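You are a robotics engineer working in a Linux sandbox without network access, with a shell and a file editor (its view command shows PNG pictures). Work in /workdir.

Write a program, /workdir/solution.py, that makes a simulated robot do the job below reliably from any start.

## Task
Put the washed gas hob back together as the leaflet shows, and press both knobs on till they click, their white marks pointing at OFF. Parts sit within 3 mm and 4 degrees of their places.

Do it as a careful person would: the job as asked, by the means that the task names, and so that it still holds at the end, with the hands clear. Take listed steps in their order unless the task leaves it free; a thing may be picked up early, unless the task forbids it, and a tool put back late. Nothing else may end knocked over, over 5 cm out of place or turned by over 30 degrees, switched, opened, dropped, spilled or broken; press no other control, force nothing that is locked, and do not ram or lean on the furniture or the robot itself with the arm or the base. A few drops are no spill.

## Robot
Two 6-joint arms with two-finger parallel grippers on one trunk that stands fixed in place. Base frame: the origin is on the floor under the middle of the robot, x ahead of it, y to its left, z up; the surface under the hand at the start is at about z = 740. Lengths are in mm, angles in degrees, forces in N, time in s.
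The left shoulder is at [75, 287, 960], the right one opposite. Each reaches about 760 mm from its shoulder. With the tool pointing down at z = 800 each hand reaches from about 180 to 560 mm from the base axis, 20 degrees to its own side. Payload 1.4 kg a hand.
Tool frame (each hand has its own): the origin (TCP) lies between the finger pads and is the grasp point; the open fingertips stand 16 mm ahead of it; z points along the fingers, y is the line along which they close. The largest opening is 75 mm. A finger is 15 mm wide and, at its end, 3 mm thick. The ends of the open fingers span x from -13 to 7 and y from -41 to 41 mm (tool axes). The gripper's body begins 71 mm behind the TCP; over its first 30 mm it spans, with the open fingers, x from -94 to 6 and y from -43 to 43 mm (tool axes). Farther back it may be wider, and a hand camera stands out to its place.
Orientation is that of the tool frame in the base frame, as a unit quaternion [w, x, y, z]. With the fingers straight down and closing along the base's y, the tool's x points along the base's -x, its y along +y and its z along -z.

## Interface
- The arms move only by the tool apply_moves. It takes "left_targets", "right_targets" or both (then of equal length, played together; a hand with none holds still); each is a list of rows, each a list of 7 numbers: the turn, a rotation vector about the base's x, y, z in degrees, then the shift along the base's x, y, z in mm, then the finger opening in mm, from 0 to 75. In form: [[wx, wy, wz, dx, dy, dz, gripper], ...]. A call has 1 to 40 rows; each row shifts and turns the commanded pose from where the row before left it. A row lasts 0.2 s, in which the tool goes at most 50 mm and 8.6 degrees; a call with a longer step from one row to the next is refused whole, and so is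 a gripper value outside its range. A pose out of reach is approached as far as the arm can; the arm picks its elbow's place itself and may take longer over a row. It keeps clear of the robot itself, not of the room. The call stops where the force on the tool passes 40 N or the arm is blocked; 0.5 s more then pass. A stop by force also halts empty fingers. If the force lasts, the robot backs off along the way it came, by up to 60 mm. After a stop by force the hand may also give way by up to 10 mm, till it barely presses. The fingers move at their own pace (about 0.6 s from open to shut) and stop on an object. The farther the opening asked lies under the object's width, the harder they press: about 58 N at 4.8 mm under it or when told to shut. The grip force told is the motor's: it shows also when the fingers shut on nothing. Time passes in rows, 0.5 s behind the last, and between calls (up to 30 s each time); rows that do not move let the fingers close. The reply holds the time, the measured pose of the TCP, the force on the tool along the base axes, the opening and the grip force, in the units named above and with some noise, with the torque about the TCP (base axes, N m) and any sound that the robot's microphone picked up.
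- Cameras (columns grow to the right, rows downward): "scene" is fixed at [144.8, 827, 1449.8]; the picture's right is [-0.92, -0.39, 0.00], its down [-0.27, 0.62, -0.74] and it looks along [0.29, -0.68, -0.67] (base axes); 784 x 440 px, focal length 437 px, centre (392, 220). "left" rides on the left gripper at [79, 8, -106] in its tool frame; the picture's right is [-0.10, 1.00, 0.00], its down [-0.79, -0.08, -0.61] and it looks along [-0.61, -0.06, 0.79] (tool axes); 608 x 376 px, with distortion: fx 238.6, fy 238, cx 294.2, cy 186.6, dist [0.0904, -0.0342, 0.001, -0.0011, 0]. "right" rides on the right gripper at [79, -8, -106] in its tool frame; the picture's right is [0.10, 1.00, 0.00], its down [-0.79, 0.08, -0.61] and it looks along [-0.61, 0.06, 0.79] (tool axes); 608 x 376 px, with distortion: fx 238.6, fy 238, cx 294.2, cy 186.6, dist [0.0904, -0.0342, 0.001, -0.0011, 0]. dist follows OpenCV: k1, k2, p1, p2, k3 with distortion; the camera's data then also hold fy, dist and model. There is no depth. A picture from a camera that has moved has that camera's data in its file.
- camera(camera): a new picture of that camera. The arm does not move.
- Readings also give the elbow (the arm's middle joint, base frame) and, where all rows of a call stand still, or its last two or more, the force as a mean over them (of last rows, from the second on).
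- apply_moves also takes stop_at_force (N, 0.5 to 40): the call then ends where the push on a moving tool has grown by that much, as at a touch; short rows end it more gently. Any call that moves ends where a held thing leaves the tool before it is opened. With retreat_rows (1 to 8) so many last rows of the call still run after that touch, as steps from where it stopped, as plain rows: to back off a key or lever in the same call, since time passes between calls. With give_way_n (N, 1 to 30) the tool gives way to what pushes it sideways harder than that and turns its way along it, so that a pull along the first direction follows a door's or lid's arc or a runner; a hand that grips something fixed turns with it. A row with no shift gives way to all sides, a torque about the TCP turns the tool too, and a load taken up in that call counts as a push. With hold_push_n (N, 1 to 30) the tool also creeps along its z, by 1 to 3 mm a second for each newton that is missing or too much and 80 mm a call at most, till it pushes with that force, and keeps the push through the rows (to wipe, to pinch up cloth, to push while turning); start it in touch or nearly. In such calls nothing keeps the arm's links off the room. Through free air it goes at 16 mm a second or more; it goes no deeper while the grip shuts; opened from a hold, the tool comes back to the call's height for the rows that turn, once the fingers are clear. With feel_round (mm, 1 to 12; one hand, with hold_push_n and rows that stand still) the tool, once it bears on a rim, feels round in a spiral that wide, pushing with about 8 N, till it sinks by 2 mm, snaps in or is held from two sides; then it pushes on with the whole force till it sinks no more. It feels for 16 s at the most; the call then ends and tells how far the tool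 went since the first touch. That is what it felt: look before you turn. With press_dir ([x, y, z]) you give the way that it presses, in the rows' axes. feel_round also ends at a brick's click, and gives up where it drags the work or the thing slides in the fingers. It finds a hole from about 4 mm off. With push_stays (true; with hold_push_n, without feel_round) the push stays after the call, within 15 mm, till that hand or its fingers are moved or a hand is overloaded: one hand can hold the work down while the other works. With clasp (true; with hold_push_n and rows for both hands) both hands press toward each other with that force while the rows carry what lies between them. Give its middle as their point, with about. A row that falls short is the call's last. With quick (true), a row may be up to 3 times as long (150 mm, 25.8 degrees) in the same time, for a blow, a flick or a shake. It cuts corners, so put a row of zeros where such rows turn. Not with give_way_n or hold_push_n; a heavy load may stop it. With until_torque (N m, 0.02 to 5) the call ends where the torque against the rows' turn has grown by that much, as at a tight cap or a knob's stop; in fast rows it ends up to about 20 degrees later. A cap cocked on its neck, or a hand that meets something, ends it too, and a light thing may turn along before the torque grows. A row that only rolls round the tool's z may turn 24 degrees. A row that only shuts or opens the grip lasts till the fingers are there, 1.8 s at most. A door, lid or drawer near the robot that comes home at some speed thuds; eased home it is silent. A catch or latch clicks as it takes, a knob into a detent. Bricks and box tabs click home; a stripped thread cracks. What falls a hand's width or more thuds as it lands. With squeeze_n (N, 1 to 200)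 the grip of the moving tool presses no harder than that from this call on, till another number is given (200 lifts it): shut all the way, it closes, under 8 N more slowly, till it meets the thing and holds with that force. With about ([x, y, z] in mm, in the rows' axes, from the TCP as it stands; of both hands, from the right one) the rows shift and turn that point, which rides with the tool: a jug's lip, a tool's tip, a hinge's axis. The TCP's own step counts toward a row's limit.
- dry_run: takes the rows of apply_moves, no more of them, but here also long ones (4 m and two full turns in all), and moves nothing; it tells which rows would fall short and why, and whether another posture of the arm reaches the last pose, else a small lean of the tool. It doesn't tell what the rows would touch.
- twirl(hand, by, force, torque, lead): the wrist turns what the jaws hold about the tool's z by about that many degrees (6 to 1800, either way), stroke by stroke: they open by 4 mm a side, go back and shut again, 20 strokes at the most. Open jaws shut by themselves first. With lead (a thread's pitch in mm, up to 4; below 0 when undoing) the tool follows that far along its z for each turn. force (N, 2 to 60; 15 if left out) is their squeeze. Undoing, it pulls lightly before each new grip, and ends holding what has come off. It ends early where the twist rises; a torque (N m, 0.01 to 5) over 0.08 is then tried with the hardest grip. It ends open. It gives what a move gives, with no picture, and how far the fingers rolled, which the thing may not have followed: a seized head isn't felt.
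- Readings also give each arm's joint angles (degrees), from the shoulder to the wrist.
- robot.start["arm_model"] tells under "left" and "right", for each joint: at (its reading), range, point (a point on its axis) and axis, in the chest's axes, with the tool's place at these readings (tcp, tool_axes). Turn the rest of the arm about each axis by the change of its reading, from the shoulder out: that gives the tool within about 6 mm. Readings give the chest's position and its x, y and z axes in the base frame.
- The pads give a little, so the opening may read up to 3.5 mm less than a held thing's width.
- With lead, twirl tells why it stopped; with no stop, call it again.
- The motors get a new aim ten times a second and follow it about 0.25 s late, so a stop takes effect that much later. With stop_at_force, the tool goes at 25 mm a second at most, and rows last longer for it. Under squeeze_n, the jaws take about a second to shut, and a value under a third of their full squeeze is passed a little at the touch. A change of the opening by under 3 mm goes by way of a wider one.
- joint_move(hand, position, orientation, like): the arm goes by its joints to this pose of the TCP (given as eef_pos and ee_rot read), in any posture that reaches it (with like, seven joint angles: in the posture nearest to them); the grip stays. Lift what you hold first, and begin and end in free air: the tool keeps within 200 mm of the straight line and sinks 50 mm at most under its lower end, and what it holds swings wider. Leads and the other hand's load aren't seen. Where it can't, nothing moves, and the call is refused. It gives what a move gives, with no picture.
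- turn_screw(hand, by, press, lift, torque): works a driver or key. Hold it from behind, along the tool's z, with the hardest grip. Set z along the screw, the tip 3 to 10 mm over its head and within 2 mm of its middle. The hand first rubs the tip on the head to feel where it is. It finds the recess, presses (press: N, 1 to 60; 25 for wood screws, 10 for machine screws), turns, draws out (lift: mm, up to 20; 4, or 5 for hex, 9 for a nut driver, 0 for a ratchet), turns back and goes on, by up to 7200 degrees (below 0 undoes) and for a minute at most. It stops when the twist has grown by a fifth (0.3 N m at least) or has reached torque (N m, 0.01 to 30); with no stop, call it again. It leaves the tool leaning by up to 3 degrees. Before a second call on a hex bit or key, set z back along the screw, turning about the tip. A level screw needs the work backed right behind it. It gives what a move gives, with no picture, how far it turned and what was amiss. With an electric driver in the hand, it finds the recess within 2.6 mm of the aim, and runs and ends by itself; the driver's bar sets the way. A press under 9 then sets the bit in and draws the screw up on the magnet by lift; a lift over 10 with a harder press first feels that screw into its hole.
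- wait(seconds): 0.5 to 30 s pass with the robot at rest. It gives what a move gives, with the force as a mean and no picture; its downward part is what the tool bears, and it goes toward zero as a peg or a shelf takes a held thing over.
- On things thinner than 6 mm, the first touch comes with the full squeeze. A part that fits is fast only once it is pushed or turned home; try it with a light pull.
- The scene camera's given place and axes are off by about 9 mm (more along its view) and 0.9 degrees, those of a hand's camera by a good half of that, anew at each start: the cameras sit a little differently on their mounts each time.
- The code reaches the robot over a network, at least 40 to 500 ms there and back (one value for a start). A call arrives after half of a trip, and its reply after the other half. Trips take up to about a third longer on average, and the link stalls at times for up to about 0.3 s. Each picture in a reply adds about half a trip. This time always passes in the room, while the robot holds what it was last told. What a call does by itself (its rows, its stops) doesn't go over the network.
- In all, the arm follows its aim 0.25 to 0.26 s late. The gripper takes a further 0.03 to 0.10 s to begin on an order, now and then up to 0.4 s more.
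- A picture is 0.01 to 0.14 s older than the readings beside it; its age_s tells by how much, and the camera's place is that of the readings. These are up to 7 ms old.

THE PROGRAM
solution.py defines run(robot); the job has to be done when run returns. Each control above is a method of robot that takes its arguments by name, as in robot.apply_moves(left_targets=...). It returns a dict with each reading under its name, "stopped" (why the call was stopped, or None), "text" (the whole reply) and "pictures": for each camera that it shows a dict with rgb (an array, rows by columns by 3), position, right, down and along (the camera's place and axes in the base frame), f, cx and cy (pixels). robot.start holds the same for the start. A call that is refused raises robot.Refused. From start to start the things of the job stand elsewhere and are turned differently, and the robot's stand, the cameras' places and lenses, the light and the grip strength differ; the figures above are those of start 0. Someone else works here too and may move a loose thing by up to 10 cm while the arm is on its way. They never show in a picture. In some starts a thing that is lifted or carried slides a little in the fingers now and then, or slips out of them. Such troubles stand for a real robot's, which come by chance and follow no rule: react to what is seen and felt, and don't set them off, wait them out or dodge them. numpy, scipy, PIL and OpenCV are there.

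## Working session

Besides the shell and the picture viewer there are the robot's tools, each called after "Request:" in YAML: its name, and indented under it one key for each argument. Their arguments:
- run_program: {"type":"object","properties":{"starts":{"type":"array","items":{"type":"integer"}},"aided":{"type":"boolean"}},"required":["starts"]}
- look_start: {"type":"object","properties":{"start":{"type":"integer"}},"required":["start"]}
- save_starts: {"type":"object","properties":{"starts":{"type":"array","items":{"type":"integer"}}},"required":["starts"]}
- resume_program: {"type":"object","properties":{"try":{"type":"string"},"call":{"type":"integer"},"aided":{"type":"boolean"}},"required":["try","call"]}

Start 0 reads:
t: 0.0
left_eef_pos: [260.2, 86.9, 1005.1]
left_ee_rot: [0.004, 0.003, 1.0, 0.001]
left_ft_force: [0.0, 0.7, 0.3]
left_ft_torque: [-0.02, 0.01, 0.03]
left_gripper_width: 75.0
left_grip_force: 0.1
left_joint angles: [41.3, 11.4, 0.0, 86.2, 82.1, 90.4, 41.1]
left_elbow: [114.0, 252.1, 1219.1]
right_eef_pos: [324.7, -221.6, 979.4]
right_ee_rot: [0.0, -0.001, 1.0, 0.003]
right_ft_force: [-0.8, 0.6, -0.8]
right_ft_torque: [0.0, -0.05, -0.04]
right_gripper_width: 75.0
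right_grip_force: 0.1
right_joint angles: [14.0, 10.1, 0.0, 93.8, 76.1, 89.6, 13.9]
right_elbow: [124.0, -283.9, 1220.1]
chest position: [-0.1, 0.1, 959.9]
chest axes: [[1.0, 0.0, 0.0], [0.0, 1.0, 0.0], [0.0, 0.0, 1.0]]
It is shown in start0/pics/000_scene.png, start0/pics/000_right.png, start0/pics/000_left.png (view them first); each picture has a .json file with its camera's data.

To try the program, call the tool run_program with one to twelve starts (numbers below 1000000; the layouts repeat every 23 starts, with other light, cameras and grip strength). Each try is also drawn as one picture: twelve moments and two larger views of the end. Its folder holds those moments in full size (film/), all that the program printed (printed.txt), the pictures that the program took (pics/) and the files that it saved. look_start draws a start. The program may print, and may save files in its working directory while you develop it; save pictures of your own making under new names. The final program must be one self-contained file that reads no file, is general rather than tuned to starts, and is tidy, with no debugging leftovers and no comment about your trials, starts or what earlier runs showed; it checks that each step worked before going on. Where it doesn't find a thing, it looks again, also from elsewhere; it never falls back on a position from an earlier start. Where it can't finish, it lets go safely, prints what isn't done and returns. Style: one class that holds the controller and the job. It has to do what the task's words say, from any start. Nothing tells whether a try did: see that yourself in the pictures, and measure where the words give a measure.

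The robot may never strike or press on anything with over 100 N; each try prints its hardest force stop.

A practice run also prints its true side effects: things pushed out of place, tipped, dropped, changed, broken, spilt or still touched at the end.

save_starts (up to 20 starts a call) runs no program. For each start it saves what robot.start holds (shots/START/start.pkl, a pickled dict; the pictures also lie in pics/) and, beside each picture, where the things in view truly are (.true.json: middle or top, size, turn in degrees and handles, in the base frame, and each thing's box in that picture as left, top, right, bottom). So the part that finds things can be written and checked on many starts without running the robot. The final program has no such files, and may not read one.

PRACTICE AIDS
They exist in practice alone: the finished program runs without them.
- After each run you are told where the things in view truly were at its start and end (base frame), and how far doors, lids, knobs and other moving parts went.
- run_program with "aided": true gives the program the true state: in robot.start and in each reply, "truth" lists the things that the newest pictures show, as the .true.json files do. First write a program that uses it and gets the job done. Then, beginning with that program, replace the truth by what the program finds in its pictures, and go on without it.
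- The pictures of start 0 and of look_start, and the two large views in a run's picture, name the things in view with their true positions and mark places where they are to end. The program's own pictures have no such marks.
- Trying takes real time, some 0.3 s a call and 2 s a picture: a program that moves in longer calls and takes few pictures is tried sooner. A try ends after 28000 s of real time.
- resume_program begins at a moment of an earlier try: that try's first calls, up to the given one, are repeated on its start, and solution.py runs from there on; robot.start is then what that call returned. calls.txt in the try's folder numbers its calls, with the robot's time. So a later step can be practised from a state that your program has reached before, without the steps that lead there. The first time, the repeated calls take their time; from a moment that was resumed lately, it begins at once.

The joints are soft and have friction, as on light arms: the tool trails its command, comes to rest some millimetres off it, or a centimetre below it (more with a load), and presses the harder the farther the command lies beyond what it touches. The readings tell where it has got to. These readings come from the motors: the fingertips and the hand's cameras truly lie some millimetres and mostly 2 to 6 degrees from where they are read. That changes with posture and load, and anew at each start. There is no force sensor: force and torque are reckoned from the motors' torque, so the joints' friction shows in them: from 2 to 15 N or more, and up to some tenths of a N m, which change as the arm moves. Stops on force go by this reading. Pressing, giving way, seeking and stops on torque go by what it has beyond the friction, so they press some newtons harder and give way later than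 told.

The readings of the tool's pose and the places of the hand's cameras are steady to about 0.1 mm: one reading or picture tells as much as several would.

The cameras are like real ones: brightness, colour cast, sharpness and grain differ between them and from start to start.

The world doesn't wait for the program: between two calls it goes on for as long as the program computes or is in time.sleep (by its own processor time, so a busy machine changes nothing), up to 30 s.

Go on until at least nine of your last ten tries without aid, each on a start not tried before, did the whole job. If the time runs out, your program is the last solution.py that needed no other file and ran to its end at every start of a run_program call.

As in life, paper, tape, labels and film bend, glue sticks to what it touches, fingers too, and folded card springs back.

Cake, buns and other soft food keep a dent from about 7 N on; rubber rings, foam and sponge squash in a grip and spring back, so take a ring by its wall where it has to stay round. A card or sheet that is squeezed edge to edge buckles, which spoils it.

```bash
cd /workdir; ls -laR . | head -50; for f in start0/pics/*.json; do echo $f; cat $f; echo; done; nproc; free -g; python3 -c "import cv2, scipy, numpy; print(cv2.__version__, scipy.__version__, numpy.__version__)"; pip list 2>/dev/null
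```

```text
.:
total 16
drwxr-xr-x  4 agent agent 4096 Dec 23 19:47 .
drwxr-xr-x 22 root  root  4096 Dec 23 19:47 ..
drwxr-xr-x  2 agent agent 4096 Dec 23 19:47 pics
drwxr-xr-x  3 agent agent 4096 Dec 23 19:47 start0

./pics:
total 8
drwxr-xr-x 2 agent agent 4096 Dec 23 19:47 .
drwxr-xr-x 4 agent agent 4096 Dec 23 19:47 ..

./start0:
total 12
drwxr-xr-x 3 agent agent 4096 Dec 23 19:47 .
drwxr-xr-x 4 agent agent 4096 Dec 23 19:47 ..
drwxr-xr-x 2 agent agent 4096 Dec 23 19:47 pics

./start0/pics:
total 1124
drwxr-xr-x 2 agent agent   4096 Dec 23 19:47 .
drwxr-xr-x 3 agent agent   4096 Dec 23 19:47 ..
-rw-r--r-- 1 agent agent    273 Jan  1  1970 000_left.json
-rw-r--r-- 1 agent agent 339049 Jan  1  1970 000_left.png
-rw-r--r-- 1 agent agent    273 Jan  1  1970 000_right.json
-rw-r--r-- 1 agent agent 279775 Jan  1  1970 000_right.png
-rw-r--r-- 1 agent agent    196 Jan  1  1970 000_scene.json
-rw-r--r-- 1 agent agent 504452 Jan  1  1970 000_scene.png
start0/pics/000_left.json
{"position": [180.1, 95.1, 1110.9], "right": [0.1011, 0.9949, 0.0038], "down": [0.7819, -0.0819, 0.618], "along": [0.6151, -0.0595, -0.7862], "f": 238.6, "cx": 294.2, "cy": 186.6, "fy": 238.0, "dist": [0.0904, -0.0342, 0.001, -0.0011, 0], "model": "radial", "age_s": 0.027}
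start0/pics/000_right.json
{"position": [245.5, -231.1, 1086.2], "right": [-0.1003, 0.9949, 0.0082], "down": [0.7875, 0.0743, 0.6119], "along": [0.6082, 0.0678, -0.791], "f": 238.6, "cx": 294.2, "cy": 186.6, "fy": 238.0, "dist": [0.0904, -0.0342, 0.001, -0.0011, 0], "model": "radial", "age_s": 0.03}
start0/pics/000_scene.json
{"position": [144.8, 827.0, 1449.8], "right": [-0.9192, -0.3939, 0.0], "down": [-0.2658, 0.6203, -0.7379], "along": [0.2906, -0.6783, -0.6749], "f": 437.0, "cx": 392.0, "cy": 220.0, "age_s": 0.06}
2
               total        used        free      shared  buff/cache   available
Mem:               3           0           3           0           0           3
Swap:              0           0           0
4.12.0 1.16.1 2.3.5
```

View /workdir/start0/pics/000_scene.png

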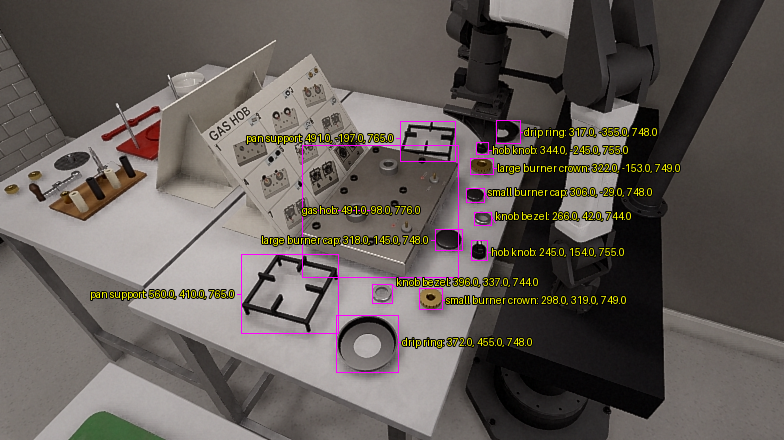

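View /workdir/start0/pics/000_right.png

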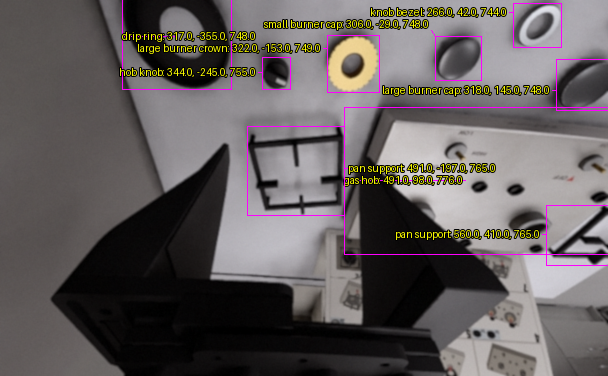

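View /workdir/start0/pics/000_left.png

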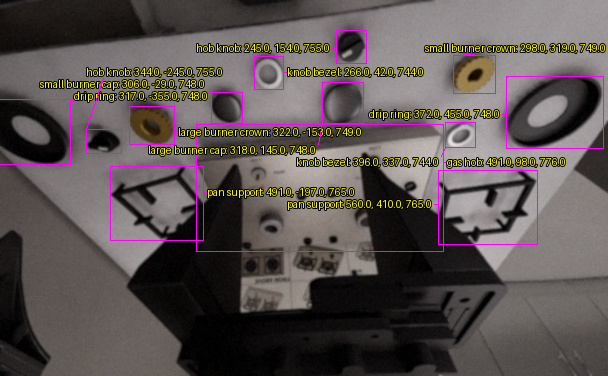

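Request:
save_starts:
  starts: [0,1,2,3,4,5,6,7,8,9,10,11]

```text
shots/0: start.pkl, pics/000_scene.true.json, pics/000_right.true.json, pics/000_left.true.json
shots/1: start.pkl, pics/000_scene.true.json, pics/000_right.true.json, pics/000_left.true.json
shots/2: start.pkl, pics/000_scene.true.json, pics/000_right.true.json, pics/000_left.true.json
shots/3: start.pkl, pics/000_scene.true.json, pics/000_right.true.json, pics/000_left.true.json
shots/4: start.pkl, pics/000_scene.true.json, pics/000_right.true.json, pics/000_left.true.json
shots/5: start.pkl, pics/000_scene.true.json, pics/000_right.true.json, pics/000_left.true.json
shots/6: start.pkl, pics/000_scene.true.json, pics/000_right.true.json, pics/000_left.true.json
shots/7: start.pkl, pics/000_scene.true.json, pics/000_right.true.json, pics/000_left.true.json
shots/8: start.pkl, pics/000_scene.true.json, pics/000_right.true.json, pics/000_left.true.json
shots/9: start.pkl, pics/000_scene.true.json, pics/000_right.true.json, pics/000_left.true.json
shots/10: start.pkl, pics/000_scene.true.json, pics/000_right.true.json, pics/000_left.true.json
shots/11: start.pkl, pics/000_scene.true.json, pics/000_right.true.json, pics/000_left.true.json
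```

Request:
look_start:
  start: 1

```text
t: 0.0
left_eef_pos: [299.7, 395.3, 977.6]
left_ee_rot: [-0.006, -0.002, 1.0, 0.004]
left_ft_force: [0.5, -0.7, 0.2]
left_ft_torque: [0.0, -0.01, 0.03]
left_gripper_width: 75.0
left_grip_force: 0.0
left_joint angles: [-18.3, 6.4, 0.0, 98.5, 75.7, 90.6, -18.1]
left_elbow: [107.0, 315.1, 1221.9]
right_eef_pos: [315.0, -236.4, 979.4]
right_ee_rot: [0.001, 0.0, 1.0, 0.004]
right_ft_force: [-0.2, -0.3, -0.1]
right_ft_torque: [0.01, 0.0, -0.02]
right_gripper_width: 75.0
right_grip_force: 0.1
right_joint angles: [11.8, 7.1, 0.0, 97.2, 75.5, 89.5, 11.7]
right_elbow: [111.0, -288.9, 1222.1]
chest position: [-0.1, 0.0, 960.0]
chest axes: [[1.0, 0.0, 0.0], [0.0, 1.0, 0.0], [0.0, 0.0, 1.0]]
pictures: runs/002_start1/pics/000_scene.png, runs/002_start1/pics/000_right.png, runs/002_start1/pics/000_left.png
```

```bash
cd /workdir; ls -R shots/0; cat shots/0/pics/000_scene.true.json; python3 -c "
import pickle
d=pickle.load(open('shots/0/start.pkl','rb'))
for k,v in d.items():
    if k=='pictures':
        for c,p in v.items(): print(c,{a:(b.shape if a=='rgb' else b) for a,b in p.items()})
    else: print(k,v)
"
```

```text
shots/0:
pics
start.pkl

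shots/0/pics:
000_left.json
000_left.png
000_left.true.json
000_right.json
000_right.png
000_right.true.json
000_scene.json
000_scene.png
000_scene.true.json
{"time_s": 0.0, "things": [{"name": "gas hob", "centre": [491.0, 98.0, 776.0], "size": [380.0, 245.0, 73.0], "yaw": -89.0, "tilt": 0, "foot_top_z": [740.0, 813.0], "box": [302, 145, 458, 277]}, {"name": "drip ring", "centre": [372.0, 455.0, 748.0], "size": [112.0, 112.0, 16.0], "yaw": -127.0, "tilt": 0, "foot_top_z": [740.0, 756.0], "box": [336, 315, 398, 372]}, {"name": "large burner crown", "centre": [322.0, -153.0, 749.0], "size": [58.0, 58.0, 19.0], "yaw": -89.0, "tilt": 0, "foot_top_z": [740.0, 759.0], "box": [470, 158, 493, 174]}, {"name": "large burner cap", "centre": [318.0, 145.0, 748.0], "size": [59.0, 59.0, 16.0], "yaw": -86.0, "tilt": 0, "foot_top_z": [740.0, 757.0], "box": [435, 229, 462, 250]}, {"name": "pan support", "centre": [560.0, 410.0, 765.0], "size": [140.0, 140.0, 50.0], "yaw": -84.0, "tilt": 0, "foot_top_z": [740.0, 790.0], "box": [241, 254, 338, 333]}, {"name": "knob bezel", "centre": [396.0, 337.0, 744.0], "size": [40.0, 40.0, 9.0], "yaw": -94.0, "tilt": 0, "foot_top_z": [740.0, 749.0], "box": [372, 284, 392, 303]}, {"name": "drip ring", "centre": [317.0, -355.0, 748.0], "size": [112.0, 112.0, 16.0], "yaw": -88.0, "tilt": 0, "foot_top_z": [740.0, 756.0], "box": [496, 120, 520, 143]}, {"name": "small burner crown", "centre": [298.0, 319.0, 749.0], "size": [44.0, 44.0, 19.0], "yaw": -93.0, "tilt": 0, "foot_top_z": [740.0, 759.0], "box": [419, 288, 442, 309]}, {"name": "small burner cap", "centre": [306.0, -29.0, 748.0], "size": [45.0, 45.0, 16.0], "yaw": -57.0, "tilt": 0, "foot_top_z": [740.0, 757.0], "box": [466, 188, 484, 202]}, {"name": "pan support", "centre": [491.0, -197.0, 765.0], "size":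 [140.0, 140.0, 50.0], "yaw": 102.0, "tilt": 0, "foot_top_z": [740.0, 790.0], "box": [400, 121, 455, 161]}, {"name": "knob bezel", "centre": [266.0, 42.0, 744.0], "size": [40.0, 40.0, 9.0], "yaw": 105.0, "tilt": 0, "foot_top_z": [740.0, 749.0], "box": [474, 212, 491, 225]}, {"name": "hob knob", "centre": [245.0, 154.0, 755.0], "size": [34.0, 32.0, 30.0], "yaw": -159.0, "tilt": 0, "foot_top_z": [740.0, 769.0], "box": [471, 240, 487, 260]}, {"name": "hob knob", "centre": [344.0, -245.0, 755.0], "size": [34.0, 32.0, 30.0], "yaw": -16.0, "tilt": 0, "foot_top_z": [740.0, 769.0], "box": [476, 142, 488, 154]}]}stopped None
text t: 0.0
left_eef_pos: [260.2, 86.9, 1005.1]
left_ee_rot: [0.004, 0.003, 1.0, 0.001]
left_ft_force: [0.0, 0.7, 0.3]
left_ft_torque: [-0.02, 0.01, 0.03]
left_gripper_width: 75.0
left_grip_force: 0.1
left_joint angles: [41.3, 11.4, 0.0, 86.2, 82.1, 90.4, 41.1]
left_elbow: [114.0, 252.1, 1219.1]
right_eef_pos: [324.7, -221.6, 979.4]
right_ee_rot: [0.0, -0.001, 1.0, 0.003]
right_ft_force: [-0.8, 0.6, -0.8]
right_ft_torque: [0.0, -0.05, -0.04]
right_gripper_width: 75.0
right_grip_force: 0.1
right_joint angles: [14.0, 10.1, 0.0, 93.8, 76.1, 89.6, 13.9]
right_elbow: [124.0, -283.9, 1220.1]
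chest position: [-0.1, 0.1, 959.9]
chest axes: [[1.0, 0.0, 0.0], [0.0, 1.0, 0.0], [0.0, 0.0, 1.0]]
t 0.0
left_eef_pos [260.2, 86.9, 1005.1]
left_ee_rot [0.004, 0.003, 1.0, 0.001]
left_ft_force [0.0, 0.7, 0.3]
left_ft_torque [-0.02, 0.01, 0.03]
left_gripper_width 75.0
left_grip_force 0.1
left_joint angles [41.3, 11.4, 0.0, 86.2, 82.1, 90.4, 41.1]
left_elbow [114.0, 252.1, 1219.1]
right_eef_pos [324.7, -221.6, 979.4]
right_ee_rot [0.0, -0.001, 1.0, 0.003]
right_ft_force [-0.8, 0.6, -0.8]
right_ft_torque [0.0, -0.05, -0.04]
right_gripper_width 75.0
right_grip_force 0.1
right_joint angles [14.0, 10.1, 0.0, 93.8, 76.1, 89.6, 13.9]
right_elbow [124.0, -283.9, 1220.1]
chest position [-0.1, 0.1, 959.9]
chest axes [[1.0, 0.0, 0.0], [0.0, 1.0, 0.0], [0.0, 0.0, 1.0]]
scene {'position': array([ 144.8,  827. , 1449.8]), 'right': array([-0.9192, -0.3939,  0.    ]), 'down': array([-0.2658,  0.6203, -0.7379]), 'along': array([ 0.2906, -0.6783, -0.6749]), 'f': 437.0, 'cx': 392.0, 'cy': 220.0, 'age_s': 0.06, 'rgb': (440, 784, 3)}
right {'position': array([ 245.5, -231.1, 1086.2]), 'right': array([-0.1003,  0.9949,  0.0082]), 'down': array([0.7875, 0.0743, 0.6119]), 'along': array([ 0.6082,  0.0678, -0.791 ]), 'f': 238.6, 'cx': 294.2, 'cy': 186.6, 'fy': 238.0, 'dist': array([ 0.0904, -0.0342,  0.001 , -0.0011,  0.    ]), 'model': 'radial', 'age_s': 0.03, 'rgb': (376, 608, 3)}
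left {'position': array([ 180.1,   95.1, 1110.9]), 'right': array([0.1011, 0.9949, 0.0038]), 'down': array([ 0.7819, -0.0819,  0.618 ]), 'along': array([ 0.6151, -0.0595, -0.7862]), 'f': 238.6, 'cx': 294.2, 'cy': 186.6, 'fy': 238.0, 'dist': array([ 0.0904, -0.0342,  0.001 , -0.0011,  0.    ]), 'model': 'radial', 'age_s': 0.027, 'rgb': (376, 608, 3)}
arm_model {'left': {'at': [41.34, 11.44, 0.0, 86.2, 82.1, 90.41, 41.08], 'range': [[-148.0, 173.0], [-88.0, 118.0], [0.0, 0.0], [2.0, 175.0], [-88.0, 88.0], [2.0, 178.0], [-118.0, 118.0]], 'point': [[60.0, 300.0, -40.9], [75.0, 286.8, 0.0], [75.0, 286.8, 0.0], [114.3, 252.2, 258.8], [302.6, 86.5, 285.7], [332.5, 60.2, 211.8], [303.1, 86.4, 176.4]], 'axis': [[0.0, 0.0, -1.0], [0.6605, 0.7508, 0.0], [0.0, 0.0, 0.0], [0.6605, 0.7508, 0.0], [0.6605, 0.7508, 0.0], [0.7508, -0.6605, 0.0045], [-0.008, -0.0024, 1.0]], 'slides': [False, False, False, False, False, False, False], 'tcp': [260.2, 86.9, 45.0], 'tool_axes': [[-1.0, 0.0045, -0.008], [0.0044, 1.0, 0.0024], [0.008, 0.0024, -1.0]]}, 'right': {'at': [14.02, 10.06, 0.0, 93.77, 76.12, 89.58, 13.92], 'range': [[-148.0, 173.0], [-88.0, 118.0], [0.0, 0.0], [2.0, 175.0], [-88.0, 88.0], [2.0, 178.0], [-118.0, 118.0]], 'point': [[60.0, -300.0, -40.9], [79.4, -295.1, 0.0], [79.4, -295.1, 0.0], [124.1, -284.0, 259.9], [368.9, -222.9, 259.7], [407.3, -213.3, 185.7], [368.9, -222.6, 150.4]], 'axis': [[0.0, 0.0, 1.0], [-0.2423, 0.9702, 0.0], [0.0, 0.0, 0.0], [-0.2423, 0.9702, 0.0], [-0.2423, 0.9702, 0.0], [-0.9702, -0.2423, -0.001], [-0.0008, 0.0074, -1.0]], 'slides': [False, False, False, False, False, False, False], 'tcp': [324.8, -221.7, 19.4], 'tool_axes': [[-1.0, -0.0018, 0.0008], [-0.0018, 1.0, 0.0074], [-0.0008, 0.0074, -1.0]]}}
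```

View /workdir/runs/002_start1/pics/000_scene.png

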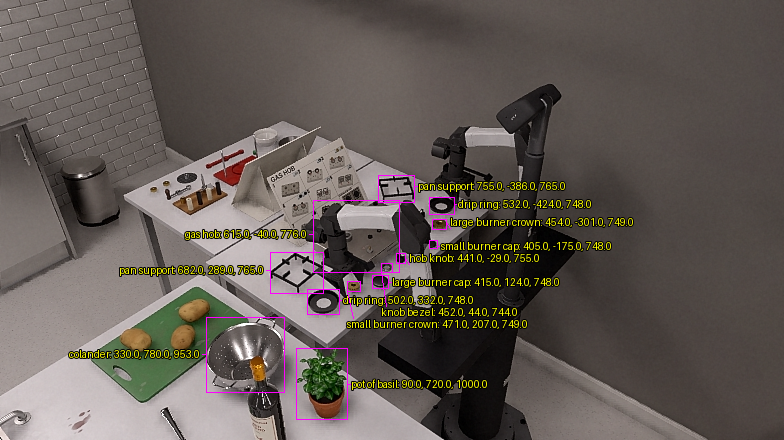

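Request:
save_starts:
  starts: [12,13,14,15,16,17,18,19,20,21,22,23,24]

```text
shots/12: start.pkl, pics/000_scene.true.json, pics/000_right.true.json, pics/000_left.true.json
shots/13: start.pkl, pics/000_scene.true.json, pics/000_right.true.json, pics/000_left.true.json
shots/14: start.pkl, pics/000_scene.true.json, pics/000_right.true.json, pics/000_left.true.json
shots/15: start.pkl, pics/000_scene.true.json, pics/000_right.true.json, pics/000_left.true.json
shots/16: start.pkl, pics/000_scene.true.json, pics/000_right.true.json, pics/000_left.true.json
shots/17: start.pkl, pics/000_scene.true.json, pics/000_right.true.json, pics/000_left.true.json
shots/18: start.pkl, pics/000_scene.true.json, pics/000_right.true.json, pics/000_left.true.json
shots/19: start.pkl, pics/000_scene.true.json, pics/000_right.true.json, pics/000_left.true.json
shots/20: start.pkl, pics/000_scene.true.json, pics/000_right.true.json, pics/000_left.true.json
shots/21: start.pkl, pics/000_scene.true.json, pics/000_right.true.json, pics/000_left.true.json
shots/22: start.pkl, pics/000_scene.true.json, pics/000_right.true.json, pics/000_left.true.json
shots/23: start.pkl, pics/000_scene.true.json, pics/000_right.true.json, pics/000_left.true.json
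shots/24: start.pkl, pics/000_scene.true.json, pics/000_right.true.json, pics/000_left.true.json
```

```bash
cd /workdir; cat > /tmp/ov.py <<'E'
import json,cv2,numpy as np,pickle
for s in range(25):
    T={}
    for c in ['scene','left','right']:
        for t in json.load(open(f'shots/{s}/pics/000_{c}.true.json'))['things']:
            T[(t['name'],tuple(t['centre']))]=t
    d=pickle.load(open(f'shots/{s}/start.pkl','rb'))
    print(s,'scene',d['pictures']['scene']['position'],d['pictures']['scene']['f'],'L',d['left_eef_pos'],'R',d['right_eef_pos'],d['chest position'], d['pictures']['left']['f'])
    print('   ','; '.join(f"{k[0]} {[int(x) for x in k[1]]} {t['yaw']:.0f}" + (f" tilt{t['tilt']}" if t['tilt'] else '') for k,t in sorted(T.items())))
ims=[cv2.resize(cv2.imread(f'shots/{s}/pics/000_scene.png'),(523,293),interpolation=cv2.INTER_AREA) for s in range(24)]
for k in range(2):
    cv2.imwrite(f'/tmp/ov{k}.png',np.vstack([np.hstack(ims[k*12+r*3:k*12+r*3+3]) for r in range(4)]))
E
python3 /tmp/ov.py
```

```text
0 scene [ 144.8  827.  1449.8] 437.0 L [260.2, 86.9, 1005.1] R [324.7, -221.6, 979.4] [-0.1, 0.1, 959.9] 238.6
    drip ring [317, -355, 748] -88; drip ring [372, 455, 748] -127; gas hob [491, 98, 776] -89; hob knob [245, 154, 755] -159; hob knob [344, -245, 755] -16; knob bezel [266, 42, 744] 105; knob bezel [396, 337, 744] -94; large burner cap [318, 145, 748] -86; large burner crown [322, -153, 749] -89; pan support [491, -197, 765] 102; pan support [560, 410, 765] -84; small burner cap [306, -29, 748] -57; small burner crown [298, 319, 749] -93
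1 scene [-666.9 1381.7 2237.9] 604.4 L [299.7, 395.3, 977.6] R [315.0, -236.4, 979.4] [-0.1, 0.0, 960.0] 238.6
    colander [330, 780, 953] 110; drip ring [502, 332, 748] 124; drip ring [532, -424, 748] -154; gas hob [615, -40, 776] -90; hob knob [441, -29, 755] 88; hob knob [556, -313, 755] 22; knob bezel [443, -111, 744] -106; knob bezel [452, 44, 744] -98; large burner cap [415, 124, 748] -103; large burner crown [454, -301, 749] -87; pan support [682, 289, 765] -86; pan support [755, -386, 765] 138; pot of basil [90, 720, 1000] 90; small burner cap [405, -175, 748] -85; small burner crown [471, 207, 749] -41
2 scene [ 183.1  505.1 1669.6] 382.3 L [305.0, 387.2, 1000.0] R [344.6, -301.1, 979.6] [-0.2, 0.1, 960.2] 238.6
    drip ring [417, -448, 748] -77; drip ring [429, 377, 748] -168; gas hob [580, -61, 776] -89; hob knob [414, -18, 755] -155; hob knob [558, -449, 755] 67; knob bezel [369, -119, 744] -27; knob bezel [386, -195, 744] 145; large burner cap [429, 237, 748] 15; large burner crown [335, -291, 749] -42; pan support [689, -358, 765] -100; pan support [697, 281, 765] 169; small burner cap [450, -299, 748] -94; small burner crown [368, 85, 749] 146
3 scene [ 172.9  -18.2 1868.6] 563.1 L [303.8, 390.9, 976.8] R [313.5, -311.2, 979.3] [-0.1, -0.1, 960.0] 238.6
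    drip ring [301, -388, 748] 165; drip ring [441, 365, 748] -48; gas hob [492, 12, 776] -95; hob knob [280, 89, 755] 78; hob knob [342, -278, 755] -45; knob bezel [291, 15, 744] -83; knob bezel [303, -51, 744] -105; large burner cap [275, 190, 748] -79; large burner crown [267, -249, 749] -94; pan support [502, -358, 765] -121; pan support [632, 351, 765] 159; potato [480, 790, 937] 90; small burner cap [264, -162, 748] -105; small burner crown [303, 304, 749] 151
4 scene [-206.3  581.6 1973.3] 604.4 L [308.6, 374.5, 979.2] R [289.0, -267.3, 979.0] [-0.1, -0.1, 959.8] 238.6
    colander [180, 780, 953] 110; drip ring [289, 371, 748] 140; drip ring [328, -409, 748] -178; gas hob [487, -27, 776] -88; hob knob [298, -35, 755] 96; hob knob [358, -297, 755] -51; knob bezel [298, -102, 744] -58; knob bezel [312, 29, 744] -115; large burner cap [309, 136, 748] -176; large burner crown [267, -293, 749] 83; pan support [499, -381, 765] -164; pan support [515, 276, 765] 103; potato [480, 740, 937] 90; small burner cap [283, -215, 748] -80; small burner crown [321, 243, 749] 56
5 scene [ 287.4  647.1 1661.5] 388.8 L [284.7, 428.2, 978.0] R [292.6, -159.8, 1029.5] [-0.1, -0.1, 960.1] 238.6
    drip ring [383, 423, 748] -48; drip ring [389, -336, 748] 50; gas hob [593, 79, 776] -90; hob knob [371, -45, 755] -4; hob knob [515, -300, 755] 0; knob bezel [383, 169, 744] -68; knob bezel [422, 17, 744] -68; large burner cap [411, 250, 748] 169; large burner crown [512, -177, 749] -162; pan support [648, -272, 765] 172; pan support [685, 441, 765] 147; small burner cap [378, -142, 748] -94; small burner crown [510, 354, 749] 174
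6 scene [  73.5  322.5 2166.2] 597.9 L [272.7, 24.2, 980.6] R [334.7, -207.0, 979.6] [-0.0, -0.1, 960.1] 238.6
    drip ring [384, 406, 748] -160; drip ring [398, -408, 748] 105; gas hob [548, 27, 776] -87; hob knob [303, -57, 755] 121; hob knob [451, -218, 755] -167; knob bezel [334, -142, 744] 97; knob bezel [374, 60, 744] 173; large burner cap [351, 160, 748] -93; large burner crown [380, -248, 749] -88; pan support [602, -322, 765] -28; pan support [609, 336, 765] 118; small burner cap [376, -73, 748] -90; small burner crown [331, 279, 749] 64
7 scene [-231.2  972.7 2252.7] 604.4 L [309.3, 371.4, 977.4] R [340.0, -317.1, 979.7] [0.1, 0.1, 959.8] 238.6
    colander [130, 780, 953] 110; drip ring [291, 373, 748] 109; drip ring [302, -469, 748] -124; gas hob [451, -33, 776] -92; hob knob [201, 48, 755] -32; hob knob [384, -275, 755] -109; knob bezel [252, -44, 744] 93; knob bezel [272, 106, 744] 65; large burner cap [205, 179, 748] 93; large burner crown [239, -131, 749] -7; pan support [536, 303, 765] 111; pan support [587, -381, 765] -70; potato [430, 740, 937] 90; small burner cap [206, -244, 748] -6; small burner crown [307, 245, 749] 110
8 scene [ 318.5  230.3 1808.7] 438.4 L [298.6, 405.0, 977.2] R [345.0, -325.9, 979.8] [-0.1, -0.1, 959.9] 238.6
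    drip ring [484, 338, 748] -165; drip ring [492, -433, 748] -106; gas hob [621, -15, 776] -90; hob knob [433, 11, 755] 160; hob knob [527, -305, 755] 165; knob bezel [417, -103, 744] 168; knob bezel [442, 89, 744] 140; large burner cap [402, 188, 748] 7; large burner crown [430, -268, 749] -96; pan support [659, 299, 765] -108; pan support [676, -327, 765] 101; small burner cap [443, -186, 748] -61; small burner crown [502, 224, 749] 45
9 scene [  69.2 -135.6 2204.9] 604.4 L [271.8, 34.5, 980.0] R [331.1, -348.5, 979.5] [0.1, 0.1, 960.0] 238.6
    drip ring [356, 367, 748] -3; drip ring [396, -465, 748] -43; gas hob [526, -19, 776] -87; hob knob [358, -121, 755] -78; hob knob [487, -263, 755] -59; knob bezel [300, 181, 744] -3; knob bezel [332, 48, 744] -90; large burner cap [327, 114, 748] -92; large burner crown [333, -322, 749] 37; pan support [579, 337, 765] 158; pan support [612, -375, 765] 92; small burner cap [344, -194, 748] -50; small burner crown [414, 224, 749] -161
10 scene [-138.9  968.7 1612.6] 604.4 L [273.1, 2.0, 981.3] R [303.3, -286.0, 979.1] [0.1, -0.1, 960.0] 238.6
    drip ring [329, -428, 748] -108; drip ring [419, 389, 748] -13; gas hob [540, 14, 776] -88; hob knob [354, 102, 755] -62; hob knob [455, -370, 755] -166; knob bezel [446, -252, 744] -66; knob bezel [498, 272, 744] 100; large burner cap [346, -80, 748] -96; large burner crown [356, -295, 749] -67; pan support [623, 375, 765] 1; pan support [665, -326, 765] 73; small burner cap [361, -202, 748] -110; small burner crown [355, 213, 749] 59
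11 scene [-104.  1003.3 2225.4] 604.4 L [292.8, 416.9, 978.8] R [288.8, -165.7, 1004.3] [0.1, -0.1, 960.1] 238.6
    colander [280, 830, 953] 110; drip ring [400, -418, 748] 1; drip ring [444, 409, 748] -71; gas hob [572, 15, 776] -91; hob knob [363, -9, 755] 138; hob knob [565, -228, 755] -127; knob bezel [381, -125, 744] -94; knob bezel [406, 111, 744] -84; large burner cap [542, 283, 748] -174; large burner crown [465, -311, 749] -87; pan support [659, -365, 765] 95; pan support [690, 327, 765] -83; small burner cap [389, -190, 748] -87; small burner crown [413, 258, 749] -26
12 scene [ 326.4  661.6 1682.4] 373.5 L [285.2, 426.7, 978.3] R [295.1, -155.7, 980.6] [-0.0, 0.0, 959.8] 238.6
    drip ring [455, 468, 748] 40; drip ring [462, -353, 748] 87; gas hob [658, -8, 776] 90; hob knob [445, 41, 755] -47; hob knob [487, -182, 755] 55; knob bezel [412, 156, 744] -27; knob bezel [427, -25, 744] -100; large burner cap [467, 313, 748] -78; large burner crown [414, -211, 749] -79; pan support [636, -321, 765] 80; pan support [636, 392, 765] 165; small burner cap [476, -94, 748] -112; small burner crown [386, 293, 749] 177
13 scene [  27.3  324.5 1715.6] 504.2 L [311.7, 370.3, 976.8] R [293.3, -321.4, 979.4] [-0.0, -0.1, 960.0] 238.6
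    drip ring [367, -529, 748] -79; drip ring [410, 304, 748] 2; gas hob [586, -69, 776] -87; hob knob [397, -296, 755] -133; hob knob [492, -326, 755] -150; knob bezel [322, -50, 744] -140; knob bezel [404, -33, 744] -98; large burner cap [372, 90, 748] -80; large burner crown [385, -414, 749] 179; pan support [598, 247, 765] -106; pan support [701, -441, 765] -160; potato [580, 690, 937] 90; small burner cap [405, -210, 748] -31; small burner crown [434, 176, 749] 128
14 scene [ 213.2  613.6 1688.2] 392.4 L [293.9, 411.0, 977.6] R [318.5, -231.9, 980.0] [0.1, 0.2, 960.1] 238.6
    drip ring [418, -360, 748] 13; drip ring [474, 450, 748] 144; gas hob [597, 34, 776] -88; hob knob [417, -9, 755] -110; hob knob [458, -243, 755] -168; knob bezel [336, 24, 744] 126; knob bezel [345, -43, 744] -11; large burner cap [418, 120, 748] 175; large burner crown [383, -226, 749] -94; pan support [595, -316, 765] 115; pan support [645, 365, 765] 176; small burner cap [416, -133, 748] -51; small burner crown [409, 281, 749] -123
15 scene [-591.  1635.1 2155.1] 604.4 L [315.4, 100.5, 980.7] R [277.4, -184.0, 1024.9] [-0.0, 0.1, 960.0] 238.6
    drip ring [362, -369, 748] -155; drip ring [412, 484, 748] 108; gas hob [545, 49, 776] -89; hob knob [329, 109, 755] 170; hob knob [429, -227, 755] -107; knob bezel [265, 127, 744] -120; knob bezel [300, 249, 744] -154; large burner cap [371, 356, 748] 165; large burner crown [359, -142, 749] -110; pan support [600, 424, 765] 6; pan support [602, -282, 765] 130; small burner cap [308, 12, 748] -1; small burner crown [373, 230, 749] -13
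16 scene [ 265.7  485.9 1708.9] 378.2 L [269.2, 51.0, 1007.9] R [334.5, -277.6, 979.6] [0.1, -0.2, 960.0] 238.6
    drip ring [418, 360, 748] 128; drip ring [419, -414, 748] -42; gas hob [588, -21, 776] -90; hob knob [362, -23, 755] -69; hob knob [461, -268, 755] 154; knob bezel [370, -116, 744] -67; knob bezel [375, 59, 744] 58; large burner cap [484, 222, 748] -5; large burner crown [378, -281, 749] -75; pan support [591, -377, 765] -91; pan support [719, 273, 765] -79; small burner cap [382, -199, 748] -158; small burner crown [368, 152, 749] -23
17 scene [-258.3  679.9 1980. ] 591.3 L [269.7, 42.0, 980.1] R [289.4, -165.9, 1014.3] [0.1, -0.1, 960.1] 238.6
    drip ring [221, -347, 748] 159; drip ring [282, 421, 748] -98; gas hob [418, 102, 776] -84; hob knob [219, 18, 755] -73; hob knob [381, -262, 755] -137; knob bezel [222, 90, 744] -1; knob bezel [232, 148, 744] -90; large burner cap [203, 219, 748] 8; large burner crown [227, -213, 749] -91; leaflet [683, 48, 873] -92; pan support [479, 424, 765] 54; pan support [545, -281, 765] 100; small burner cap [312, -217, 748] -81; small burner crown [212, 315, 749] 89
18 scene [ -80.2 1040.6 2258.2] 604.4 L [296.2, 409.0, 977.6] R [302.6, -252.6, 979.5] [0.0, 0.1, 960.0] 238.6
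    colander [280, 830, 953] 110; drip ring [441, 419, 748] 17; drip ring [499, -409, 748] 147; gas hob [573, 0, 776] -84; hob knob [384, 4, 755] -47; hob knob [552, -285, 755] -81; knob bezel [363, -85, 744] -94; knob bezel [365, 84, 744] -101; large burner cap [373, 202, 748] 92; large burner crown [376, -257, 749] 132; pan support [669, 365, 765] 122; pan support [761, -345, 765] 62; small burner cap [358, -152, 748] -77; small burner crown [502, 307, 749] 176
19 scene [ 115.7  824.9 1407.8] 433.5 L [269.2, 47.2, 980.1] R [332.0, -211.0, 980.0] [0.0, -0.1, 960.0] 238.6
    drip ring [365, 459, 748] 101; drip ring [378, -352, 748] -178; gas hob [508, 70, 776] -90; hob knob [335, 45, 755] 93; hob knob [415, -231, 755] -41; knob bezel [294, -51, 744] 39; knob bezel [318, 108, 744] 4; large burner cap [336, 237, 748] 0; large burner crown [316, -248, 749] -175; pan support [561, -253, 765] -148; pan support [626, 377, 765] -159; small burner cap [338, -124, 748] -99; small burner crown [448, 334, 749] -23
20 scene [ 167.    68.7 1913.4] 437.8 L [307.9, 379.2, 976.5] R [302.5, -354.9, 978.9] [-0.1, -0.0, 960.1] 238.6
    drip ring [297, -428, 748] -176; drip ring [308, 403, 748] 21; gas hob [480, -3, 776] -88; hob knob [295, 29, 755] -113; hob knob [424, -369, 755] -168; knob bezel [303, -55, 744] -179; knob bezel [426, 265, 744] -3; large burner cap [268, 140, 748] -2; large burner crown [287, -240, 749] -18; pan support [566, 330, 765] -152; pan support [635, -340, 765] 163; potato [480, 790, 937] 90; small burner cap [286, -134, 748] -26; small burner crown [332, 255, 749] -18
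21 scene [ 272.3  279.9 1857.6] 437.3 L [292.7, 418.2, 977.8] R [364.0, -213.9, 980.1] [0.0, -0.0, 959.9] 238.6
    drip ring [432, 414, 748] -73; drip ring [541, -367, 748] -82; gas hob [658, 2, 776] -89; hob knob [467, -30, 755] -96; hob knob [579, -261, 755] -135; knob bezel [402, -58, 744] 108; knob bezel [430, 67, 744] -129; large burner cap [449, 202, 748] -81; large burner crown [424, -235, 749] -92; pan support [641, 328, 765] 61; pan support [718, -318, 765] -21; small burner cap [489, -122, 748] -96; small burner crown [463, 293, 749] 97
22 scene [-915.5 1195.4 2117.9] 604.4 L [272.4, 29.3, 980.3] R [294.0, -261.1, 1007.8] [-0.0, 0.0, 960.1] 238.6
    drip ring [361, -428, 748] -115; drip ring [476, 293, 748] 161; gas hob [536, -19, 776] -88; hob knob [304, -45, 755] 104; hob knob [421, -302, 755] -60; knob bezel [325, -236, 744] 116; knob bezel [354, 38, 744] 126; large burner cap [322, 156, 748] -115; large burner crown [349, -309, 749] -1; pan support [537, -361, 765] 97; pan support [690, 298, 765] -148; small burner cap [352, -158, 748] -3; small burner crown [358, 347, 749] 2
23 scene [ 193.4   12.9 1865.4] 600.0 L [289.2, 421.8, 978.0] R [320.8, -228.0, 979.2] [-0.1, -0.0, 960.0] 238.6
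    drip ring [317, -355, 748] -88; drip ring [371, 455, 748] -127; gas hob [491, 98, 776] -89; hob knob [245, 154, 755] -159; hob knob [344, -244, 755] -16; knob bezel [266, 42, 744] 105; knob bezel [396, 337, 744] -94; large burner cap [318, 145, 748] -85; large burner crown [322, -153, 749] -89; pan support [491, -197, 765] 102; pan support [560, 410, 765] -84; small burner cap [306, -29, 748] -57; small burner crown [298, 319, 749] -93
24 scene [ 266.5  140.7 1898.4] 377.1 L [300.1, 395.3, 977.3] R [336.8, -332.3, 979.2] [-0.0, -0.1, 959.9] 238.6
    drip ring [502, 332, 748] 124; drip ring [532, -424, 748] -154; gas hob [615, -40, 776] -90; hob knob [441, -29, 755] 88; hob knob [556, -313, 755] 22; knob bezel [443, -111, 744] -106; knob bezel [452, 44, 744] -98; large burner cap [415, 124, 748] -103; large burner crown [454, -301, 749] -87; pan support [682, 289, 765] -86; pan support [755, -386, 765] 138; small burner cap [405, -175, 748] -85; small burner crown [471, 207, 749] -41
```

View /tmp/ov0.png

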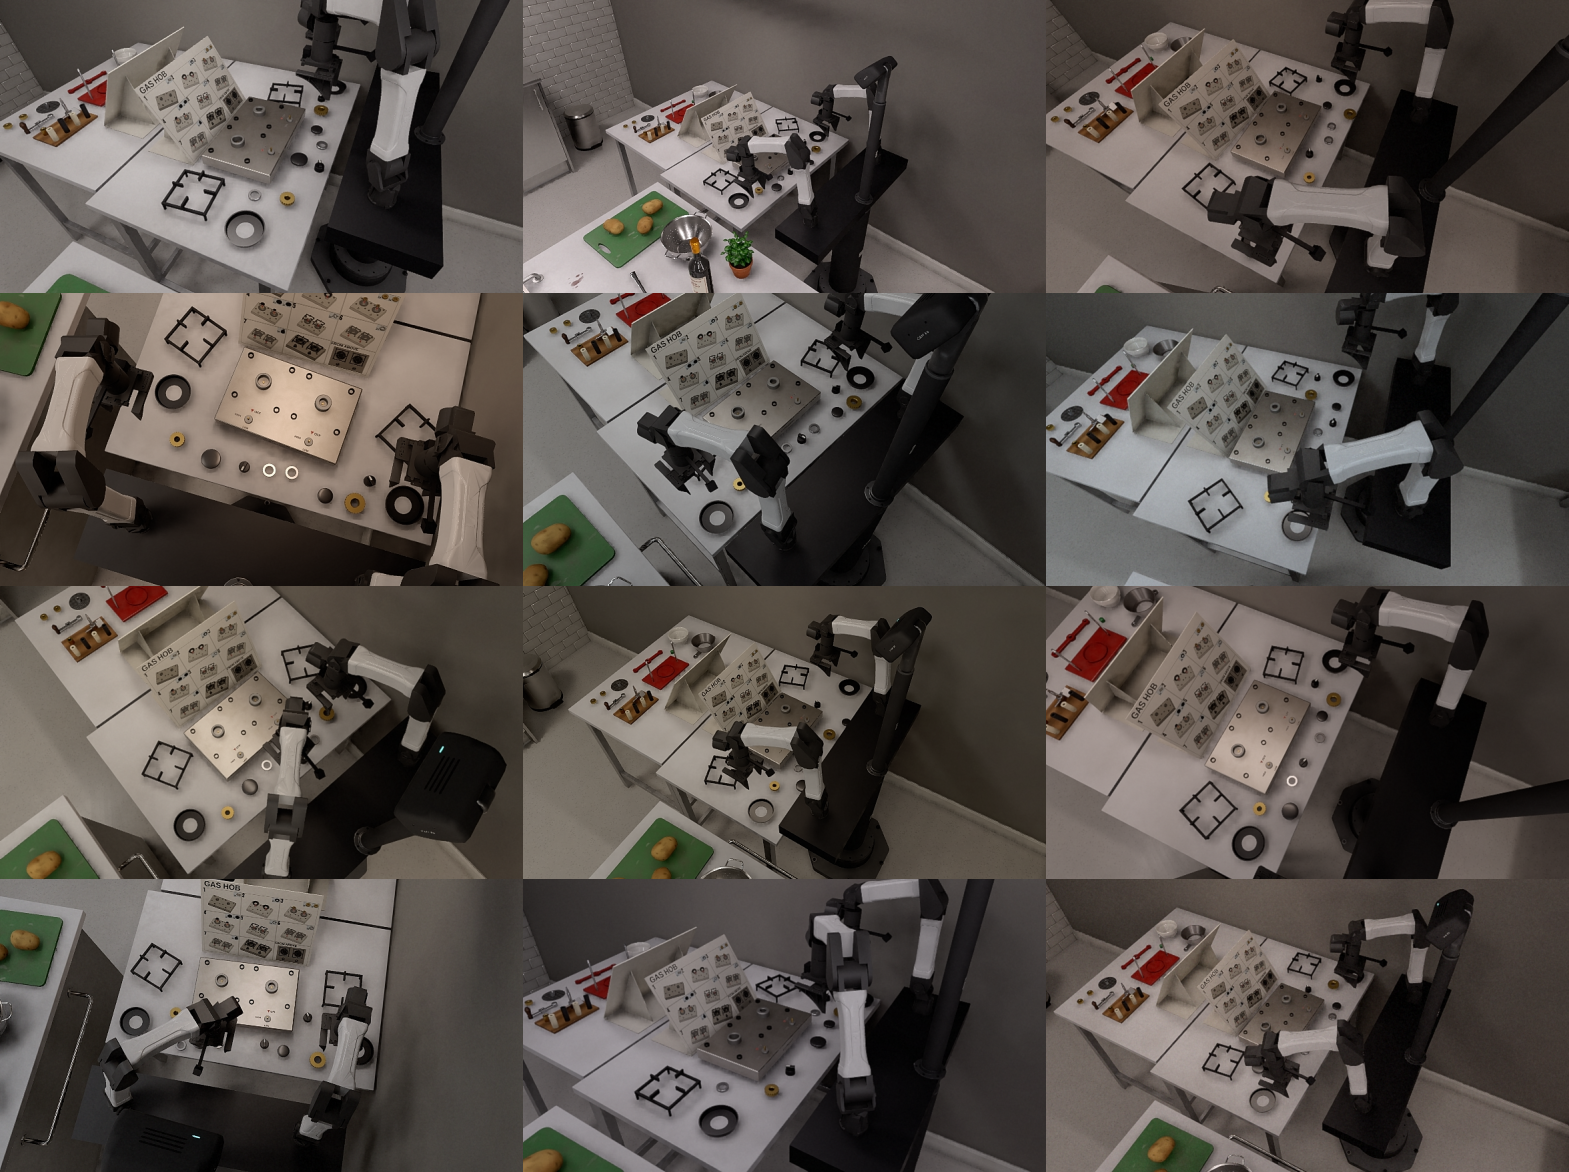

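View /tmp/ov1.png

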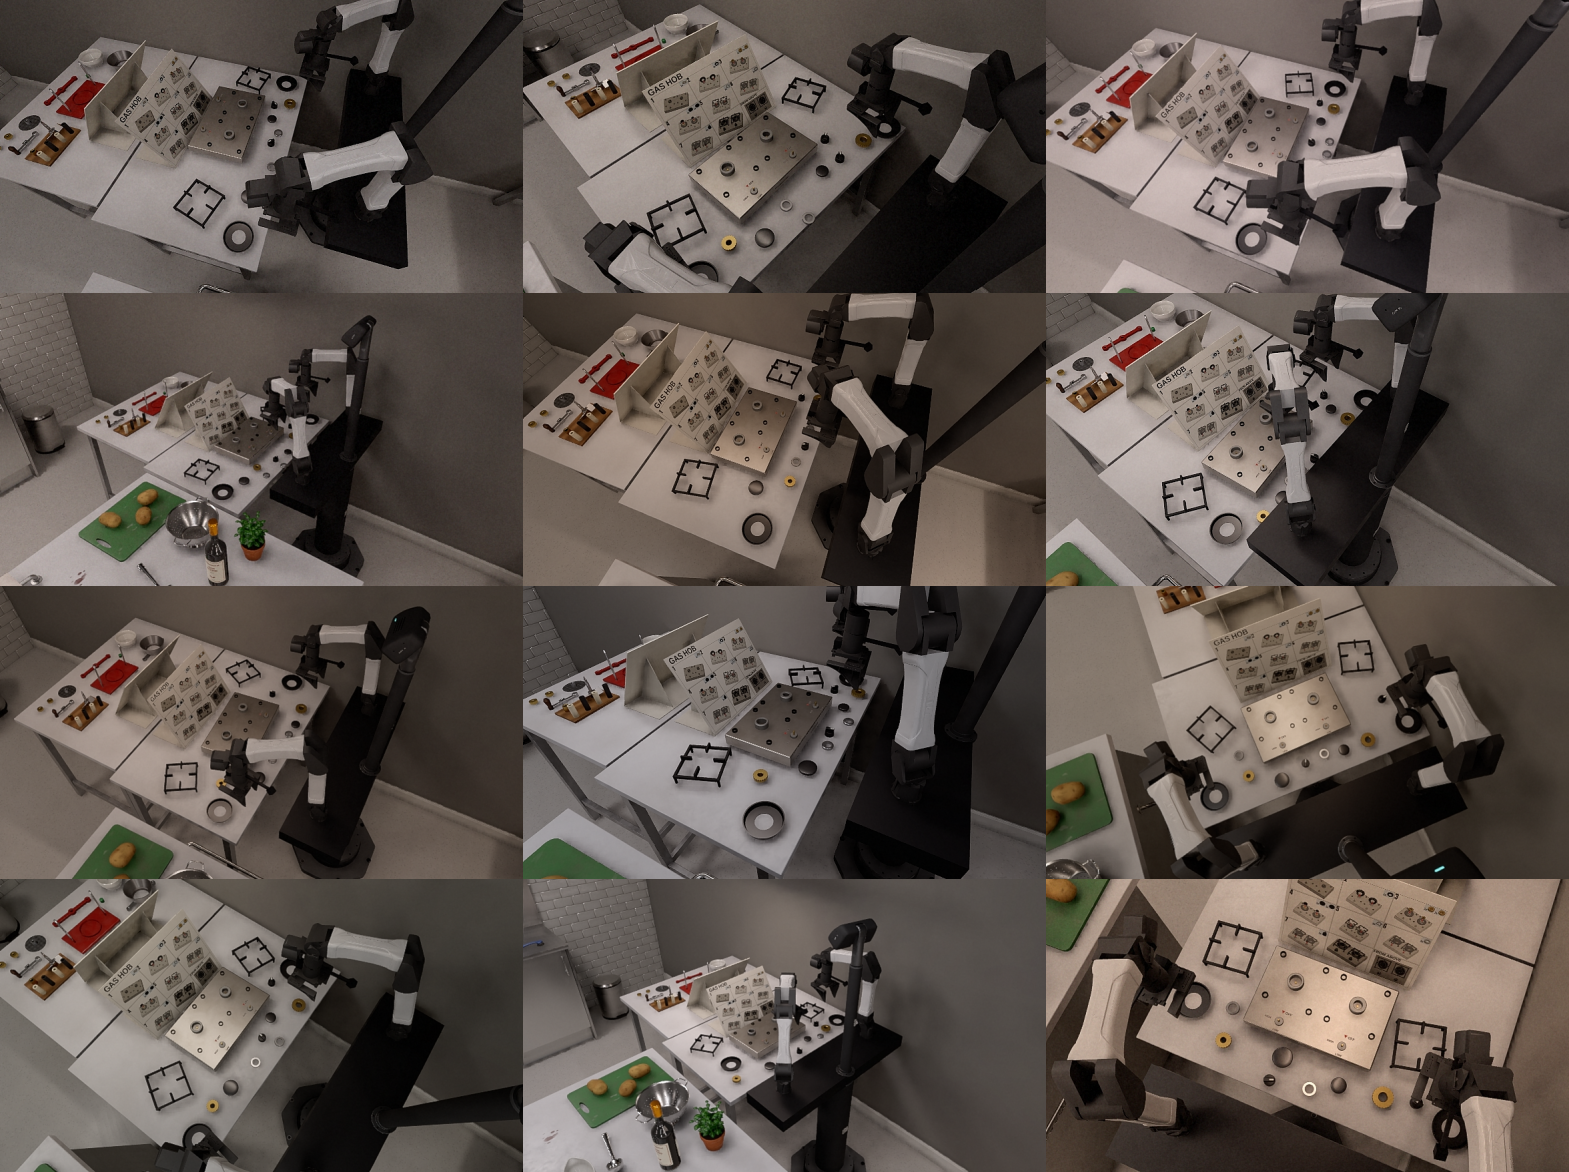

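```bash
cd /workdir; cat > /tmp/z.py <<'E'
import cv2,numpy as np
a=cv2.imread('shots/12/pics/000_scene.png')[60:300,160:480]
b=cv2.imread('shots/23/pics/000_scene.png')[0:360,260:640]
c=cv2.imread('shots/0/pics/000_scene.png')[40:300,190:500]
f=lambda x:cv2.resize(x,None,fx=800/x.shape[0],fy=800/x.shape[0],interpolation=cv2.INTER_CUBIC)
cv2.imwrite('/tmp/z.png',np.hstack([f(a),f(b)]))
E
python3 /tmp/z.py; python3 -c "
import json
for s in [12,17]:
  for c in ['scene','left','right']:
    for t in json.load(open(f'shots/{s}/pics/000_{c}.true.json'))['things']:
        if t['name'] in ('gas hob','leaflet'): print(s,t)
"
```

```text
12 {'name': 'gas hob', 'centre': [658.0, -8.0, 776.0], 'size': [380.0, 245.0, 73.0], 'yaw': 90.0, 'tilt': 0, 'foot_top_z': [740.0, 813.0], 'box': [281, 129, 398, 246]}
12 {'name': 'gas hob', 'centre': [658.0, -8.0, 776.0], 'size': [380.0, 245.0, 73.0], 'yaw': 90.0, 'tilt': 0, 'foot_top_z': [740.0, 813.0], 'box': [-35, 234, 149, 331]}
12 {'name': 'gas hob', 'centre': [658.0, -8.0, 776.0], 'size': [380.0, 245.0, 73.0], 'yaw': 90.0, 'tilt': 0, 'foot_top_z': [740.0, 813.0], 'box': [253, 198, 458, 289]}
17 {'name': 'gas hob', 'centre': [418.0, 102.0, 776.0], 'size': [380.0, 245.0, 73.0], 'yaw': -84.0, 'tilt': 0, 'foot_top_z': [740.0, 813.0], 'box': [233, 155, 400, 308]}
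17 {'name': 'leaflet', 'centre': [683.0, 48.0, 873.0], 'size': [420.0, 193.0, 265.0], 'yaw': -92.0, 'tilt': 0, 'foot_top_z': [740.0, 1005.0], 'box': [158, 49, 335, 238]}
17 {'name': 'gas hob', 'centre': [418.0, 102.0, 776.0], 'size': [380.0, 245.0, 73.0], 'yaw': -84.0, 'tilt': 0, 'foot_top_z': [740.0, 813.0], 'box': [171, 69, 470, 259]}
17 {'name': 'leaflet', 'centre': [683.0, 48.0, 873.0], 'size': [420.0, 193.0, 265.0], 'yaw': -92.0, 'tilt': 0, 'foot_top_z': [740.0, 1005.0], 'box': [184, 238, 443, 390]}
17 {'name': 'gas hob', 'centre': [418.0, 102.0, 776.0], 'size': [380.0, 245.0, 73.0], 'yaw': -84.0, 'tilt': 0, 'foot_top_z': [740.0, 813.0], 'box': [318, 85, 620, 228]}
17 {'name': 'leaflet', 'centre': [683.0, 48.0, 873.0], 'size': [420.0, 193.0, 265.0], 'yaw': -92.0, 'tilt': 0, 'foot_top_z': [740.0, 1005.0], 'box': [266, 208, 487, 391]}
```

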